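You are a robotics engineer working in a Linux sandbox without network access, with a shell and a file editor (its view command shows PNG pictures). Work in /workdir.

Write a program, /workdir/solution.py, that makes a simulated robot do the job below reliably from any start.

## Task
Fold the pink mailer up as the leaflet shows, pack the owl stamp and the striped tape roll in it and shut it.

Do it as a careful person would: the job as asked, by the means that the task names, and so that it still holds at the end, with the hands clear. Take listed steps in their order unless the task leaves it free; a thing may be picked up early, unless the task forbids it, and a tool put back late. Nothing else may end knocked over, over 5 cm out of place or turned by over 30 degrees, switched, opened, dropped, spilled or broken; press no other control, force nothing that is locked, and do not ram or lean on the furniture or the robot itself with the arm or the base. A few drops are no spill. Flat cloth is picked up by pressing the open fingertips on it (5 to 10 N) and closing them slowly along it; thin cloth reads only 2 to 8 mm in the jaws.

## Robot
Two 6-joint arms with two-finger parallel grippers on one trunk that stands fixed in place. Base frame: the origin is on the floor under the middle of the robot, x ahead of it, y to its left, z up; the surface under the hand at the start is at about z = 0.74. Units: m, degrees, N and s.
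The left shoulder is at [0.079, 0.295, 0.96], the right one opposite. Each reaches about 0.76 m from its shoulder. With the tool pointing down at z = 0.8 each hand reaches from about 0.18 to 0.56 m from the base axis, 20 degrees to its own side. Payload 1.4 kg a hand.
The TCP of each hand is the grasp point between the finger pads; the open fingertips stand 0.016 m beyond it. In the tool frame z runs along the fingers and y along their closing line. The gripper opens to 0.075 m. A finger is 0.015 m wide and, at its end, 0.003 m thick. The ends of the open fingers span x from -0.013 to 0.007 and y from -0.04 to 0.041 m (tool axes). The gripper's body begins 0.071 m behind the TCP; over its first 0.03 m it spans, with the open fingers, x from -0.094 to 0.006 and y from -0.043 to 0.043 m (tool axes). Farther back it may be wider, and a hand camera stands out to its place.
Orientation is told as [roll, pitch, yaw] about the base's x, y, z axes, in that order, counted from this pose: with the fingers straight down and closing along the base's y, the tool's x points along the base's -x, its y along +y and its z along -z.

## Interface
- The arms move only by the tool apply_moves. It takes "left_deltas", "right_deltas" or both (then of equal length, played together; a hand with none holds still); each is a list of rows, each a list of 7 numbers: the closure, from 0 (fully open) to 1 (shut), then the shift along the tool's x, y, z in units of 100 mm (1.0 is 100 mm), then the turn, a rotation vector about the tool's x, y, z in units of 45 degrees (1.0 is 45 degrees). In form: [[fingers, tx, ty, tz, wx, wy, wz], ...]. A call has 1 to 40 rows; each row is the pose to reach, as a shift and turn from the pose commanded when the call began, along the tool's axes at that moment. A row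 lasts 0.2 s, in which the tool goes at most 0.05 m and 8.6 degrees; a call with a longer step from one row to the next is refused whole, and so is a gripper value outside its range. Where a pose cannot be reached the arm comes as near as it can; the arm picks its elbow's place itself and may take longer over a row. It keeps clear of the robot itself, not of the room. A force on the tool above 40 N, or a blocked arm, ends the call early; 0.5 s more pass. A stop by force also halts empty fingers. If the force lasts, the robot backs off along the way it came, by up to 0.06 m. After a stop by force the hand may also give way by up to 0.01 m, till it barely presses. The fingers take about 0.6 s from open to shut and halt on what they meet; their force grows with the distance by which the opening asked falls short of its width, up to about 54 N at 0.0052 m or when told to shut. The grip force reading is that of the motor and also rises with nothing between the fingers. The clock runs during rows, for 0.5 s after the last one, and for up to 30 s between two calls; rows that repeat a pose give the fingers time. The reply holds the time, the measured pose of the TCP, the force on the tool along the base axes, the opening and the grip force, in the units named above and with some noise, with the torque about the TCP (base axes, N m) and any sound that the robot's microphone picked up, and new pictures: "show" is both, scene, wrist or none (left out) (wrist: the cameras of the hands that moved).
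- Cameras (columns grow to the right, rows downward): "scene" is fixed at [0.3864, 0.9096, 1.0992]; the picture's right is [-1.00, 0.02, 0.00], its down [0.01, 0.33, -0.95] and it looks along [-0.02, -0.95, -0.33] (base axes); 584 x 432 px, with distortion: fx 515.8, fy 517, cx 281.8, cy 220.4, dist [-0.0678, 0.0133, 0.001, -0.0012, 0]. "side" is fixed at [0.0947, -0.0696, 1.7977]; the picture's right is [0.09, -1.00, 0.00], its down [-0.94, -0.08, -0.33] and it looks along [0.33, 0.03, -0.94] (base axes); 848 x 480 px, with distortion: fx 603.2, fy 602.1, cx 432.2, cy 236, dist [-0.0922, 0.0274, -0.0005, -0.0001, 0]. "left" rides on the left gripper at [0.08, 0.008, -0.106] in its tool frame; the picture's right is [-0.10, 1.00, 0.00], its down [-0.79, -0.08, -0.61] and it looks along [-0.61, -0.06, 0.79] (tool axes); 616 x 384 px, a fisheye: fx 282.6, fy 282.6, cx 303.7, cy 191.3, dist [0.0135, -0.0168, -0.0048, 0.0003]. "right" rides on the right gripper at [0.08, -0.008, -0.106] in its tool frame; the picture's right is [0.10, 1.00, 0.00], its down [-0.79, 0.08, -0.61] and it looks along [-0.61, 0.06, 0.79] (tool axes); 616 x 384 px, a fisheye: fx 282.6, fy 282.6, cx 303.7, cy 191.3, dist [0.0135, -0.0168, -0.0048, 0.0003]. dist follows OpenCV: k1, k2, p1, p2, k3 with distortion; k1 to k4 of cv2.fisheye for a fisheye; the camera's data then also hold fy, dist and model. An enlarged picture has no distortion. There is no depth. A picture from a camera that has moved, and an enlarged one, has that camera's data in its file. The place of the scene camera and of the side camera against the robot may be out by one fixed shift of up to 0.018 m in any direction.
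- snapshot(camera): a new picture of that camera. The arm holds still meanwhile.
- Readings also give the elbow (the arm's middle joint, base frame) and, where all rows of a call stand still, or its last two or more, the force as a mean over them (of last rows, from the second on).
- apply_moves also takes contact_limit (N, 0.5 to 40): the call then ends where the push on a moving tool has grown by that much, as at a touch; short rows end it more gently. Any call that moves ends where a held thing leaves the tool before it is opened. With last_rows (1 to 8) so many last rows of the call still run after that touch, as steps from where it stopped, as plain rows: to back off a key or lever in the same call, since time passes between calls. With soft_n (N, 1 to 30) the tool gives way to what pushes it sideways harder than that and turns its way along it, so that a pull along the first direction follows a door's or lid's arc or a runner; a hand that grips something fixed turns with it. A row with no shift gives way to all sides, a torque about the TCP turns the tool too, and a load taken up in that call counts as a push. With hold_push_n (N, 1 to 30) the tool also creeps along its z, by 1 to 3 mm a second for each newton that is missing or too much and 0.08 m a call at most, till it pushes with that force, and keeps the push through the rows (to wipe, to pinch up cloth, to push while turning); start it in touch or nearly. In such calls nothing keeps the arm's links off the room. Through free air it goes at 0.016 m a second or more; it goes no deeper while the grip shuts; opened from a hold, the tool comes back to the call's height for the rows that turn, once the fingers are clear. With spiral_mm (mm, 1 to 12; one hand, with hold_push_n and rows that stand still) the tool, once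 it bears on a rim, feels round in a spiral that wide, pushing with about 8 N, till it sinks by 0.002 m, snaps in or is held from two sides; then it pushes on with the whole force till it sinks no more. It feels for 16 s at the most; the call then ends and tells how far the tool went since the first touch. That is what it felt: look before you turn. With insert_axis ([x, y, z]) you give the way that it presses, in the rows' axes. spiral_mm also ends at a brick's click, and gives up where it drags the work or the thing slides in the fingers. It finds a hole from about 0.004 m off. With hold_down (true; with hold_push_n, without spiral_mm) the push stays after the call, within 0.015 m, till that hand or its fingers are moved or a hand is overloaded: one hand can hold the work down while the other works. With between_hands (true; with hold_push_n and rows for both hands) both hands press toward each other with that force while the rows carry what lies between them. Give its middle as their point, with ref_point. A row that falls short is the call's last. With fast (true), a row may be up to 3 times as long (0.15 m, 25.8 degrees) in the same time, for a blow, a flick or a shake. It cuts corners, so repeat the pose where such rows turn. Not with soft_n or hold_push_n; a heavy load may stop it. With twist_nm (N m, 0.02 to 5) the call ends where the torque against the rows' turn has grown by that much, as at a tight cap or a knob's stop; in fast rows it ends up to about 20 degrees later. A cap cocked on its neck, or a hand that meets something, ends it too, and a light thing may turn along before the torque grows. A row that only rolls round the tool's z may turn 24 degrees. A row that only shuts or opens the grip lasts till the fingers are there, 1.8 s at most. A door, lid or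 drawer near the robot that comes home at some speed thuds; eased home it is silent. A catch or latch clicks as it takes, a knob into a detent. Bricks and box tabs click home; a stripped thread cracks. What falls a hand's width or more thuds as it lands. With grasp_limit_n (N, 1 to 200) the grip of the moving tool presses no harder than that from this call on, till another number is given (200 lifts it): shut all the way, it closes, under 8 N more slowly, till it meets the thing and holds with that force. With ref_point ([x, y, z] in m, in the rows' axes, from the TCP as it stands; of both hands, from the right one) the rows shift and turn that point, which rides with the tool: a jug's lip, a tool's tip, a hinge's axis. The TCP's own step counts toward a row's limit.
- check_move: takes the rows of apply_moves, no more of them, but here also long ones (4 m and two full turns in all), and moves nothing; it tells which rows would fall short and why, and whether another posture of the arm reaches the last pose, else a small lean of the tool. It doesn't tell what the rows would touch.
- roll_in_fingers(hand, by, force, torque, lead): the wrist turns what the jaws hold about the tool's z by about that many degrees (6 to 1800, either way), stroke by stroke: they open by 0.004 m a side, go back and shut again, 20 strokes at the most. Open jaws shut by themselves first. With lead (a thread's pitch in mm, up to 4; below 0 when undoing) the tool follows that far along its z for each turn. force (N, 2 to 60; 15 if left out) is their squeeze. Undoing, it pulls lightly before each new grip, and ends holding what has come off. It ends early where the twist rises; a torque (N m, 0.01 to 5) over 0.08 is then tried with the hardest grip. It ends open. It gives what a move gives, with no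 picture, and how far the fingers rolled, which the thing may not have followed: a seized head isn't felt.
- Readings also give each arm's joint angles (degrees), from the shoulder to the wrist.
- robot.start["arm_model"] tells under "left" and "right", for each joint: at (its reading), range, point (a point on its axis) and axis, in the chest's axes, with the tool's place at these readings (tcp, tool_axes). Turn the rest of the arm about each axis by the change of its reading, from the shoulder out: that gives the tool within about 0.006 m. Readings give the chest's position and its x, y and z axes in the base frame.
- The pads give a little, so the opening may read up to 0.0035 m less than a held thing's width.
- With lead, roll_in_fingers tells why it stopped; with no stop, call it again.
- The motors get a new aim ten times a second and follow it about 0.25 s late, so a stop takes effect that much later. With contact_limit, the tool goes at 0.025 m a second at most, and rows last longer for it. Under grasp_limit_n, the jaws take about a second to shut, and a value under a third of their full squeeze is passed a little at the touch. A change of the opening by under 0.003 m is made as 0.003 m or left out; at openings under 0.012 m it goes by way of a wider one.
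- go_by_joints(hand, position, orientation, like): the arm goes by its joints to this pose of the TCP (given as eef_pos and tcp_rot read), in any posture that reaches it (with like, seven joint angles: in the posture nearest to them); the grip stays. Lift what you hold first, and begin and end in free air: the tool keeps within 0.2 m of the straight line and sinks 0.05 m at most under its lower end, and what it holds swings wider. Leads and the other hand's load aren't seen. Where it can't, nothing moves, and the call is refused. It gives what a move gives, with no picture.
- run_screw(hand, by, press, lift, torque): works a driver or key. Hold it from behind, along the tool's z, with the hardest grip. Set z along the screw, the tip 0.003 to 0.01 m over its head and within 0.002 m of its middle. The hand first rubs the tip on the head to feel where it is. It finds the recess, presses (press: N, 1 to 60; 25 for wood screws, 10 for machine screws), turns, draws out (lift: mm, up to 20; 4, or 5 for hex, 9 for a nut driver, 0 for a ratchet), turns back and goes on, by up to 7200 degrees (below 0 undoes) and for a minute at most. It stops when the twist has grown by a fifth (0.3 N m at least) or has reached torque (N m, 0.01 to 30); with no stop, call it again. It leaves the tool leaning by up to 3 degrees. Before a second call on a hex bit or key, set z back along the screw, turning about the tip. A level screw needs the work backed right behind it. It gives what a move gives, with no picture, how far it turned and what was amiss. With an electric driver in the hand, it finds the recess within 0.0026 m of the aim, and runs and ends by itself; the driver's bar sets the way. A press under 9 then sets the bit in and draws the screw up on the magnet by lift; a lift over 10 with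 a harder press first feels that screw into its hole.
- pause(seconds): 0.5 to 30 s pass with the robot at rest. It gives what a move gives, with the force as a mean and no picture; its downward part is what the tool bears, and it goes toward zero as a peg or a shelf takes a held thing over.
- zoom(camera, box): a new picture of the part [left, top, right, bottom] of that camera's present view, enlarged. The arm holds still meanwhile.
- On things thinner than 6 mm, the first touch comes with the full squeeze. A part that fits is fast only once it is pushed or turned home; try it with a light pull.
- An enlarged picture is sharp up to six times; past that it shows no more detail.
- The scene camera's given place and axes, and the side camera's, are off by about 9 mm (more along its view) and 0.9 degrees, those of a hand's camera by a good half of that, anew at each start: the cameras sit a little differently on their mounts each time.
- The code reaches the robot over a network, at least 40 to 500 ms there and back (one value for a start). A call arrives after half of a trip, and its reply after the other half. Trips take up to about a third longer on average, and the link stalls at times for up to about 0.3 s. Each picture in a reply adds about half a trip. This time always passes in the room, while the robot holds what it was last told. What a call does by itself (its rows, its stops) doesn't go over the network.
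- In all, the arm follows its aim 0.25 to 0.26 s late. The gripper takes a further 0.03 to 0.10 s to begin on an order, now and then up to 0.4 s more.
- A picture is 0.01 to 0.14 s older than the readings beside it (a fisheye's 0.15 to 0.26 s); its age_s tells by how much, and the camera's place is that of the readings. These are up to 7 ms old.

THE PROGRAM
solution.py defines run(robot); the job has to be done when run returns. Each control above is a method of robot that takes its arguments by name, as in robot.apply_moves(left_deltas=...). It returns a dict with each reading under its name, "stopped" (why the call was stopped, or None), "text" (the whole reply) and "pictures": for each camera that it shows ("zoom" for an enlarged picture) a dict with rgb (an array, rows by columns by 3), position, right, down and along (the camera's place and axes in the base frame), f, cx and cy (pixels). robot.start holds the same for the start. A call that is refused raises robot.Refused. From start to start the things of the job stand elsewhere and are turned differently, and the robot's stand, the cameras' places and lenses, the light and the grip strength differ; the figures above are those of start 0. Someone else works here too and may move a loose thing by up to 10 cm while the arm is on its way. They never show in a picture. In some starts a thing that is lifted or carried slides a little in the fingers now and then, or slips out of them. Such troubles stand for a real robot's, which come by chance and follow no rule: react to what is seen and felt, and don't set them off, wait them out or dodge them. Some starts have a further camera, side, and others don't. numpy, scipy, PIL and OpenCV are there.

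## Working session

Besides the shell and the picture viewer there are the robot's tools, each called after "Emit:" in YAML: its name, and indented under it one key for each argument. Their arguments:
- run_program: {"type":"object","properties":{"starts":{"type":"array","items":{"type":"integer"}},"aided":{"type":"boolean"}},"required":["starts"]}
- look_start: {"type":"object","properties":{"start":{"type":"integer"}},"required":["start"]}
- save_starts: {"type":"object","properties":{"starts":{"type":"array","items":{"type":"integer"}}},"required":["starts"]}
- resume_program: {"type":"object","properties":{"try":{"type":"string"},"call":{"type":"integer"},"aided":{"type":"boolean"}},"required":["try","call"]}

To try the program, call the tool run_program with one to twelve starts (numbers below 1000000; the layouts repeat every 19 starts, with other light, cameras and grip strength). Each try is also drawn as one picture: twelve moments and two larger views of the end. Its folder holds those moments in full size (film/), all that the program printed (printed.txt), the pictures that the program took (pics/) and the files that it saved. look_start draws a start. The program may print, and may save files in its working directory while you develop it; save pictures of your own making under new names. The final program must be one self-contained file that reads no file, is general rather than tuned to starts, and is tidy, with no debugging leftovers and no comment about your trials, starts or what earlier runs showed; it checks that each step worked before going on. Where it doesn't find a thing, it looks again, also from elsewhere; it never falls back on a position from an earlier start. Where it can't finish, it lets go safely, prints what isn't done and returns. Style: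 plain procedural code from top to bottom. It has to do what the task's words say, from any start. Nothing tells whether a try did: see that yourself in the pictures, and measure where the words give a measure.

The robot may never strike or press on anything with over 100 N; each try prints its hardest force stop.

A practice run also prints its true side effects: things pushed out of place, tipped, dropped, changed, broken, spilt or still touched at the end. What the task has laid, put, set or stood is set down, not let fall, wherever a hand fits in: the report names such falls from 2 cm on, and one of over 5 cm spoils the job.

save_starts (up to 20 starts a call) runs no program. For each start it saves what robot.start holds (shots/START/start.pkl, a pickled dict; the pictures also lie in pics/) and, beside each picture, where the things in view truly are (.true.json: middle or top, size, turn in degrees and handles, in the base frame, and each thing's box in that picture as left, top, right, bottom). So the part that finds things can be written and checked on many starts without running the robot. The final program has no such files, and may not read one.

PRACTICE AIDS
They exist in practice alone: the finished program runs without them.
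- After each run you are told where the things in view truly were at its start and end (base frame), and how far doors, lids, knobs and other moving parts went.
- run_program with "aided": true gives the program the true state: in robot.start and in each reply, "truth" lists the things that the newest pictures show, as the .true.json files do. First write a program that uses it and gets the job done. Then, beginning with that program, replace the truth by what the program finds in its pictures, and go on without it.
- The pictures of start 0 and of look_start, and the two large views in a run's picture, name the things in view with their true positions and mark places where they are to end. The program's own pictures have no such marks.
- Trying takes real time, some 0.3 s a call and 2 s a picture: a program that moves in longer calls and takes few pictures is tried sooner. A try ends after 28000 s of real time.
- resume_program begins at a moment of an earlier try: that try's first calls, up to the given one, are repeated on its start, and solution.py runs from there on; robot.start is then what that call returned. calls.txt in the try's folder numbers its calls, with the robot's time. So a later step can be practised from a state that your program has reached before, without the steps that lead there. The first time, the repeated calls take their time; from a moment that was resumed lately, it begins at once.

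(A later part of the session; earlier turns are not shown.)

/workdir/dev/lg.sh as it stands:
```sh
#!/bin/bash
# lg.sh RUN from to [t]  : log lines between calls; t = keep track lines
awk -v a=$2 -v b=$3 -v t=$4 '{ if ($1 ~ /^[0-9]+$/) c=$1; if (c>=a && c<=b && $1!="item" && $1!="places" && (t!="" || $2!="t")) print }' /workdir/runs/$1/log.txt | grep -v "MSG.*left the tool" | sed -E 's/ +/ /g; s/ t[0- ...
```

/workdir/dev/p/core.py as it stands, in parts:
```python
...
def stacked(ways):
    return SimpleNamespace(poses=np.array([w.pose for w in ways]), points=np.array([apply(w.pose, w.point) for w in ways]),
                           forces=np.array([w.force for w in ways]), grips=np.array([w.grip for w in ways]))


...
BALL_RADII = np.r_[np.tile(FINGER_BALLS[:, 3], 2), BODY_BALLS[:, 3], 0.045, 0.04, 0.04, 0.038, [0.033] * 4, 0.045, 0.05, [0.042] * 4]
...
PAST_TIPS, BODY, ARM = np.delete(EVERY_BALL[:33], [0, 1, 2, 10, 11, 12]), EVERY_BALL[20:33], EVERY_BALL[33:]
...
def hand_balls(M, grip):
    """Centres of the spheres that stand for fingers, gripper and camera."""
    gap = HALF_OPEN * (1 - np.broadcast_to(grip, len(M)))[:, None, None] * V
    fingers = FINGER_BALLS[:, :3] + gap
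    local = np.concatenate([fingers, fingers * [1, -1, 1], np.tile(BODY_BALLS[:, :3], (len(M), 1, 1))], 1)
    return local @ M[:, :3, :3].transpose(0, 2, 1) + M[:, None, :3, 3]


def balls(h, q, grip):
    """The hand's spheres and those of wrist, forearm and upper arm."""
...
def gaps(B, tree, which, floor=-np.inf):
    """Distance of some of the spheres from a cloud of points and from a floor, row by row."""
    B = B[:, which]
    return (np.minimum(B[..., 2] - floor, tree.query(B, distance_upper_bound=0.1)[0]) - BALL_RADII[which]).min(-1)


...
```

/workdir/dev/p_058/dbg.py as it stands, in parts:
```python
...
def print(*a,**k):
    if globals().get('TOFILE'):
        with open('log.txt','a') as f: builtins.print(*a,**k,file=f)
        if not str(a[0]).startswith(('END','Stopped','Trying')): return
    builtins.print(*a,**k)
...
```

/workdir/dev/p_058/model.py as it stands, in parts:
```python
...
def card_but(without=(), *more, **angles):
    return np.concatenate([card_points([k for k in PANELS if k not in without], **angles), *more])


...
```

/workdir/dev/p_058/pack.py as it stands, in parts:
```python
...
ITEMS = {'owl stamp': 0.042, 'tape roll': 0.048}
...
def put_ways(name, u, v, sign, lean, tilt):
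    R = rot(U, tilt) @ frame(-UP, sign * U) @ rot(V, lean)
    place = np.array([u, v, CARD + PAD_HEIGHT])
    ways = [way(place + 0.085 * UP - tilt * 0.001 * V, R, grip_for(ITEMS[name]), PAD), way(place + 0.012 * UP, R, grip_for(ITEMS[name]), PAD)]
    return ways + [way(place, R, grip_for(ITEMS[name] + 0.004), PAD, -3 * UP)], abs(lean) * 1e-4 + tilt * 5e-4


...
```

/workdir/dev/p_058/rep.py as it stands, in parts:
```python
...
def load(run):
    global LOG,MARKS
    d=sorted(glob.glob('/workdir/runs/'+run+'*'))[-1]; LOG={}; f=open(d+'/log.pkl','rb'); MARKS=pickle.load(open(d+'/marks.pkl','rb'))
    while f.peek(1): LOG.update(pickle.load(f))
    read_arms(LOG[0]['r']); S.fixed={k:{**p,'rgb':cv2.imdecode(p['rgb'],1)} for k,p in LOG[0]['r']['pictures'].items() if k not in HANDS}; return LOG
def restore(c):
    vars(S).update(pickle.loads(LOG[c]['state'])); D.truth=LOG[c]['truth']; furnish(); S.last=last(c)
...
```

View /workdir/m.png

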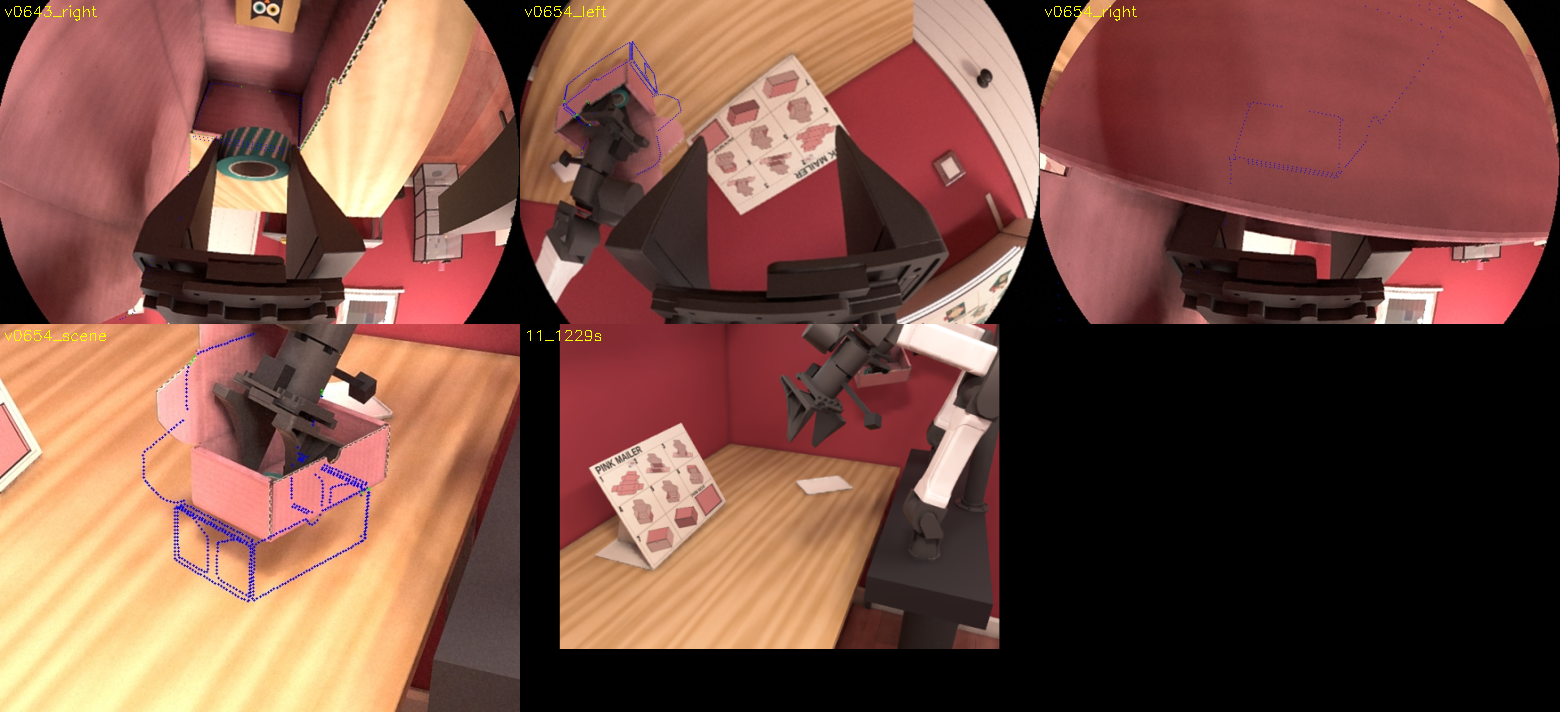

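```bash
cd /workdir/dev/p; grep -h "put_ways" ../../runs/056_start6/log.txt ../../runs/059_start{64,68,71}/log.txt | cut -c1-120; cat > /tmp/t.py <<'E'
exec(open('/workdir/dev/p/rep.py').read())
load('059_start58'); restore(643); tree=cKDTree(card_but(['base']))
for name in ITEMS:
  for tilt,v in ((0,0),(0,-.003),(5,0)):
    out=[]
    for u in (-.028,.028):
      for lean in range(-45,46,15):
        w,_=put_ways(name,u,v,1,lean,tilt); r=stacked(w); B=hand_balls(r.poses,r.grips)
        low=B[-1,:20,2]-BALL_RADII[:20]*0.5<0.063
        out.append('%3.0f/%3.0f'%(gaps(B,tree,PAST_TIPS,0).min()*1000,2000*(np.abs(B[-1,:20,1]-B[-1,:20,1].mean())+BALL_RADII[:20])[low].max()))
      out.append('|')
    print(name[:4],tilt,v,*out)
E
python3 /tmp/t.py; cd ..; for r in 60 69; do echo "--- $r"; f=../runs/059_start$r/log.txt; b=$(grep -m1 "TROUBLE" $f | cut -d' ' -f1); W=130 ./lg.sh 059_start$r $((b-30)) $b t | sed -E 's/ box [0-9,-]+//' | grep -v "^$" | (grep -m2 -E "go |see" ; true);  W=130 ./lg.sh 059_start$r $((b-14)) $b t | sed -E 's/ box [0-9,-]+//'; done
```

```text
  go right room 23/23 cost 2 [56 64 57 45 89 -3] put_ways owl stamp 0.028 -0.003 1 -15 0
  go right room 21/21 cost 8 [56 62 63 25 89 -2] put_ways tape roll -0.028 0 1 -30 0
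  go right room 23/23 cost 7 [59 62 60 43 93 -9] put_ways owl stamp 0.028 0 1 -15 5
  go right room 27/27 cost 14 [59 61 65 23 91 -9] put_ways tape roll -0.028 0 1 -30 5
  go right room 23/23 cost 6 [53 66 52 47 92 -11] put_ways owl stamp -0.028 0 1 -15 5
  go right room 23/23 cost 8 [52 52 80 33 92 -12] put_ways tape roll 0.028 0 1 -15 5
  go right room 24/24 cost 7 [52 69 46 50 93 -8] put_ways owl stamp 0.028 0 1 -15 5
  go right room 23/23 cost 12 [52 66 55 29 90 -9] put_ways tape roll -0.028 0 1 -30 5
owl  0 0   2/ 90   3/ 80   9/ 80  -2/ 80  -7/ 90  -6/ 90  -8/ 90 |  -1/ 90   8/ 80  10/ 80   9/ 80   4/ 90 -12/ 90 -21/ 90 |
owl  0 -0.003   2/ 90   3/ 80   9/ 80  -2/ 80  -8/ 90  -9/ 90  -8/ 90 |  -2/ 90   5/ 80   9/ 80   6/ 80   4/ 90 -11/ 90 -21/ 90 |
owl  5 0   1/ 90   2/ 92   5/ 81  -3/ 89  -8/ 94  -6/ 96 -11/ 96 |  -2/ 90   2/ 92   5/ 81   4/ 89   3/ 94 -11/ 96 -21/ 96 |
tape 0 0   2/ 96   3/ 86   6/ 86  -2/ 86  -8/ 96  -6/ 96  -8/ 96 |  -1/ 96   5/ 86   7/ 86   6/ 86   4/ 96 -12/ 96 -21/ 96 |
tape 0 -0.003   2/ 96   2/ 86   6/ 86  -2/ 86  -8/ 96  -9/ 96  -8/ 96 |  -2/ 96   2/ 86   6/ 86   4/ 86   1/ 96 -11/ 96 -21/ 96 |
tape 5 0   1/ 96  -1/ 98   2/ 87  -4/ 95  -8/ 99  -8/102 -11/102 |  -3/ 96  -1/ 98   3/ 87   1/ 95  -0/ 99 -11/102 -21/102 |
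--- 60
531 see l0.82/0.81 sc0.96/0.96 si0.99/1.00 r0.91/0.90 e[-4 -1 -0]
 go left room 37/27 cost 5 [24 18 141 -12 58 -36] clamp_ways front wall -0.02 1 -45 10 88
547 t [200 -14 48] r[202.9 -13.2 48.8] F[-2 0.9 0.2] o0.0 g39 fw=88.8 row=0.7 rwt=7.8 riw=33.3
548 t [191 -14 66] r[188.9 -13.5 66.6] F[-1.4 0.3 0.5] o0.0 g39 fw=88.2 row=5.3 rwt=12 riw=41.7
549 t [179 -14 81] r[177 -17.3 78.8] F[-0.7 0.1 1] o0.0 g39 row=12.8 rwt=12.7 riw=43.4
550 t [162 -14 82] r[160 -11.5 82.8] F[-0.5 -0.4 1.1] o0.0 g39 row=25 rwt=11.9 riw=40.6
551 t [148 -14 93] r[147 -12.1 93] F[-0.1 -1 1.4] o0.0 g39 bw=87.5 rbe=80.2 row=33.3
552 t [132 -14 101] r[133.2 -13.1 101] F[-0.3 -1.1 1.3] o0.0 g39 rbe=82.5 row=42
553 t [120 -14 99] r[119.5 -14.2 102.4] F[-0.9 -0.2 -0.2] o0.0 g39 rbe=84.2 row=50.7 rwt=10.8 riw=39.6
554 t [109 -14 95] r[107.1 -13.6 99.9] F[-1.3 0.6 -1.7] o0.0 g38 rbe=85.6 row=59.6 rwt=10 riw=38.6
555 t [97 -14 90] r[96.3 -15.2 91.1] F[-1.3 0.7 -1.9] o0.0 g38 rbe=87.2 row=71.6 rwt=8 riw=33.3
556 t [87 -14 83] r[83.1 -13.9 86] F[-1.2 1.3 -2.4] o10.9 g0 rbe=88.8 row=84.3 rwt=5.9 riw=29.4
557 t [81 -14 82] r[73.3 -15.6 81.7] F[-2 0.3 -2.6] o17.8 g0 rbe=90.1 row=90.4 rwt=9.2 riw=32.2
558 t [75 -14 79] r[68.1 -16.2 77.9] F[-2.3 0.3 -4.5] o23.5 g0 rwt=15.7 riw=42.9
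559 t [72 -14 76] r[68.2 -15.9 75.6] F[-0.6 0.3 -5.8] o26.6 g0 rwt=18.1 riw=46.9
560 t [70 -14 72] r[72.1 -15.4 69.1] F[0.8 0.4 -6.4] o30.0 g1 row=88.7 rwt=18.9 riw=66.5
561 t [68 -14 68] r[86.2 -15.5 61.1] F[1.2 0.2 -6.7] o29.9 g0 rfe=92.5 row=76.8 riw=101.7
Trying again to lock the sides: the right hand is held up
561 TROUBLE
--- 69
386 see r0.95/0.95 e[-8 -3 -0]
394 see r0.99/0.96 sc0.97/0.97 l0.97/0.97 e[-10 -4 -1] fw:91/87.9 bw:86/86.5 [313]
401 t [-200 -14 48] l[-199.4 -13.2 48.4] F[1.8 0.5 0.3] o0.0 g44 low=0.7 lwt=8.7 liw=36.8
402 t [-191 -14 66] l[-188.1 -15.1 64.1] F[1.2 0.2 0.8] o0.0 g43 low=7.8 lwt=10.7 liw=39.8
403 t [-179 -14 81] l[-172.9 -19 78.9] F[0.4 0.1 1.4] o0.0 g43 low=17.2 lwt=11.9 liw=41
404 t [-162 -14 82] l[-161 -12.8 81.7] F[0.4 -0.2 1.3] o0.0 g43 low=28.7 lwt=9.5 liw=35.5 rbe=77.7
405 t [-148 -14 93] l[-147.8 -13.7 93.6] F[0.6 -0.3 0.7] o0.0 g43 low=38.2 liw=34.8
406 t [-132 -14 101] l[-133.2 -13.7 100.9] F[0.6 0.1 0.6] o0.0 g43 low=46.4 liw=35.5
407 t [-120 -14 99] l[-120.4 -11.5 101.6] F[0.8 0.2 -0.3] o0.0 g43 low=54.6 lwt=8.6 liw=34.6
408 t [-109 -14 95] l[-107.9 -13.1 96.7] F[0.8 -0.3 -0.3] o0.0 g43 low=64 lwt=7.7 liw=33.3
409 t [-97 -14 90] l[-95.9 -14.2 91.1] F[0.7 -0.2 -0.7] o0.0 g43 low=74.4 lwt=7.1 liw=30.6
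410 t [-87 -14 83] l[-85.2 -13.5 87.6] F[1.3 1.5 -3.2] o10.7 g0 low=84.4 lwt=5.3 liw=27
411 t [-81 -14 82] l[-73.3 -15.5 82] F[1.9 0.7 -3.4] o16.5 g0 lbe=90.1 low=90.4 lwt=11.8 liw=35.6
412 t [-75 -14 79] l[-67.2 -16.6 76.7] F[1.7 -0.6 -3.9] o23.2 g0 lwt=27.5 liw=42.2 rbe=78.3
413 t [-72 -14 76] l[-68.1 -16.8 74.4] F[0 -0.3 -5.2] o26.4 g0 lwt=31.7
414 t [-70 -14 72] l[-72.8 -16.5 69.8] F[-1 -0.3 -6] o29.6 g0 lbe=88.9 low=85.8 lwt=49.8 liw=43.2
415 t [-68 -14 68] l[-84.1 -16.3 64.1] F[-1 0.6 -6.7] o29.6 g1 lfe=89.9 lbe=87.4 low=74.5 lwt=74.1 liw=38.6
Trying again to lock the sides: the left hand is held up
415 TROUBLE
```

```bash
cd /workdir/dev
for r in 73 74 58; do echo "--- $r"; f=../runs/059_start$r/log.txt; a=$(grep "MARK fold the front ears" $f | tail -1 | cut -d' ' -f1); b=$(awk -v a=$a '$1>a && $2=="TROUBLE"{print $1; exit}' $f); W=130 ./lg.sh 059_start$r $((b-6)) $b t | sed -E 's/ box [0-9,-]+//; s/ (l|r)(f|b)e=[0-9.]+//g; s/ g[0-9]+//' | grep " t "; done; for r in 71 68; do echo "--- $r"; f=../runs/059_start$r/log.txt; a=$(grep "MARK fold the lid wings" $f | tail -1 | cut -d' ' -f1); b=$(awk -v a=$a '$1>a && $2=="TROUBLE"{print $1; exit}' $f); W=150 ./lg.sh 059_start$r $((a+1)) $b t | sed -E 's/ (l|r)(f|b)e=[0-9.]+//g' ; done
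```

```text
--- 73
536 t [-97 -14 90] l[-95.1 -15.1 88.8] F[0.5 -0.6 0.5] o0.0 low=75.5 lwt=6.4 liw=29.8
537 t [-87 -14 83] l[-84.2 -14.2 84.6] F[0.5 -0.1 -0.2] o10.9 low=85.7 lwt=5.3 liw=27.9
538 t [-81 -14 82] l[-74.3 -16.1 80.4] F[1.9 -0.8 -0.8] o16.8 low=90.5 lwt=10.9 liw=34
539 t [-75 -14 79] l[-68.5 -16.7 76.8] F[2.4 -0.9 -2.7] o22.2 lwt=23.4 liw=42
540 t [-72 -14 76] l[-67 -17.2 74] F[0.8 -1 -3.5] o25.4 lwt=32.6
541 t [-70 -14 72] l[-68 -17.6 70.4] F[-0.8 -0.5 -4.6] o28.5 lwt=41.6
542 t [-68 -14 68] l[-84.7 -17.3 63.9] F[-0.8 0.5 -4] o28.5 low=73.8 lwt=73.1 liw=39.7
--- 74
431 t [70 -14 72] r[73.3 -15 65.8] F[0.8 -1.2 -5.5] o29.9 row=84.9 rwt=59.8 riw=48.1
432 t [68 -14 68] r[79.5 -15.1 62.3] F[2.5 -1.1 -5.8] o29.9 row=81 rwt=69.8 riw=47.5
433 t [68 -14 63] r[78 -15.1 63] F[1.4 -0.2 -6.8] o24.9 rwt=70.4 riw=46.2
434 t [69 -14 58] r[74.9 -15.4 63] F[0.3 1.2 -8.1] o22.0 row=81.9
435 t [71 -14 54] r[71.8 -14.5 62.2] F[-0.2 2.8 -9.2] o20.3 row=85.8 riw=47.3
436 t [68 -14 59] r[70 -14.2 52.2] F[-0.2 0.8 -6.1] o24.1 row=88.4 rwt=93.7 riw=46.3
437 t [66 -14 66] r[63.7 -16.2 50.6] F[1.3 -1.5 0.3] o31.3 row=87.6 rwt=89.1 riw=43.8
--- 58
474 t [97 -14 90] r[96.6 -13.5 91.7] F[-1.4 0.7 -2] o0.0 row=72.7 rwt=7.7 riw=32.1
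475 t [87 -14 83] r[82.9 -13.3 86.7] F[-1.4 0.9 -2.3] o10.9 row=86.1 rwt=5.2 riw=27.6
476 t [81 -14 82] r[74 -14.8 82.5] F[-2.2 0.5 -2.9] o18.2 row=90.4 rwt=10.8 riw=33.6
477 t [75 -14 79] r[67.4 -15 77.6] F[-2.4 -0.1 -4.1] o24.0 rwt=23.6 riw=41.9
478 t [72 -14 76] r[67.1 -15.1 74.8] F[-0.5 -0.4 -5] o27.0 rwt=28.6 riw=43.1
479 t [70 -14 72] r[70.2 -14.1 70.9] F[1.1 -0.3 -6] o30.4 row=88.9 rwt=36.4 riw=48
480 t [68 -14 68] r[83.3 -14.8 62] F[2 -0.6 -6.3] o30.4 row=75.9 rwt=69.3 riw=45.4
--- 71
720 see r0.89/0.89 e[-5 -2 0] fw:85/89.5 lwt:87/81.7 liw:92/97.6 box 387,133,-88,0
724 turned r[41.9 44.4 160.4] F[-1 2.9 -4.9] o2.0 g57 box 388,131,-87,1 l=6.5 tf=53.6
725 t [40 3 183] r[45.1 2.2 175.1] F[-0.1 0.7 -2.8] o40.7 g1 box 388,131,-87,0 bw=91.2 l=13.8 tf=42.3
726 t [40 -1 176] r[44.8 0.8 174.3] F[-1.4 1.5 -3.5] o40.7 g1 box 388,131,-87,0 tf=44.1
727 t [40 -2 168] r[42.9 1.3 173.2] F[-2 1.3 -4.2] o40.7 g1 box 388,132,-87,0 tf=45.8
728 t [40 -3 160] r[39.5 -0.1 166.5] F[-1.8 0.8 -4.4] o40.7 g2 box 389,132,-87,0 l=17.8 tf=43.2
729 t [40 -1 153] r[36.8 -1.7 158.6] F[-2.3 1.6 -5.2] o40.7 g2 box 390,133,-87,0 l=23.9 tf=37.2
730 t [40 2 145] r[37.5 -1.3 144.5] F[-2.2 2.1 -5.2] o40.7 g1 box 392,134,-87,0 l=33.4 tf=27
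731 t [40 6 139] r[39.8 1.9 132.1] F[-2 2.7 -5] o40.7 g1 box 392,134,-88,0 l=39.4 tf=24.5
732 waited r[40.5 2.3 131.6] F[-1.8 2.4 -4.8] o40.7 g1 box 392,134,-88,0
737 see r?0.19/0.84 sc0.71/0.87 si1.00/0.96 l0.94/0.96 e[-4 -2 0] l:24/21.9 tf:27/24.3 lwt:87/81.7 liw:92/97.6 [195 104] box 380,126,-92,0 l=21.9
737 == MARK fold the tuck flap cpu113 box 380,126,-92,0 fw=89.6 bw=91.2 l=21.9 tf=24.3 low=89.6 lwt=81.7 liw=97.6 llw=92.9 
 tray [522 -170 59] [0.64 0.99 0.73 0.75] None
 move [0.376 0.124 -91.969] -> [0.474 0.099 -105.876] room 13 cost 6/6 n226 from None
 go left room 53/53 cost 14 [1 23 138 17 60 89] carry_ways front wall -0.04 -1 -30
744 see l?0.30/0.27 e[-4 -2 0] lwt:87/81.7 liw:92/97.6 box 380,126,-92,0
747 see sc0.85/0.86 si0.78/0.77 r0.93/0.93 e[-4 -2 0] lwt:87/81.7 liw:92/97.6 box 380,126,-92,0
754 carried l[-20.3 65.2 60.2] F[3.3 2.2 -6.3] o2.3 g58 box 488,101,-105,2 bw=90.5 l=21.3 lwt=87.5 liw=91.8
760 see l0.80/0.88 sc0.81/0.81 si0.88/0.88 r0.95/0.92 e[-6 -2 0] l:24/20.7 tf:28/24.1 box 492,100,-109,0 l=20.7
 go right room 23/23 cost 8 [57 48 69 15 121 -43] bend_ways -0.04 1 -30 60
763 see r0.72/0.72 e[-6 -2 0] l:24/17.5 tf:28/22.2 box 492,100,-109,0 l=17.5 tf=22.2
767 turned r[-33.6 21.2 138.9] F[0.7 0.8 -2.3] o2.0 g57 box 521,84,-109,0 l=39.3 tf=41.4
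768 t [-40 -36 156] r[-29.3 -23.2 137.6] F[0.3 -0.3 -1.5] o39.8 g0 box 522,83,-110,1 bw=91.2 l=45.8 tf=34.7
Trying again to fold the tuck flap: the right hand is held up
768 TROUBLE box 522,83,-110,1
--- 68
707 see r1.00/0.98 e[-2 -4 -1] rwt:88/91.8 riw:91/87.6 rlw:90/94 box 384,136,-87,0
713 turned r[42.2 48.6 157.3] F[0.8 -0 -3.6] o2.1 g53 box 384,136,-87,3 l=5.5 tf=55.9
714 t [40 3 183] r[50.1 6.7 163.7] F[1.9 -3.1 -0.5] o40.5 g1 box 385,137,-88,2 bw=91.2 l=15.5 tf=39.3
Trying again to fold the tuck flap: the right hand is held up
714 TROUBLE box 385,137,-88,2
```

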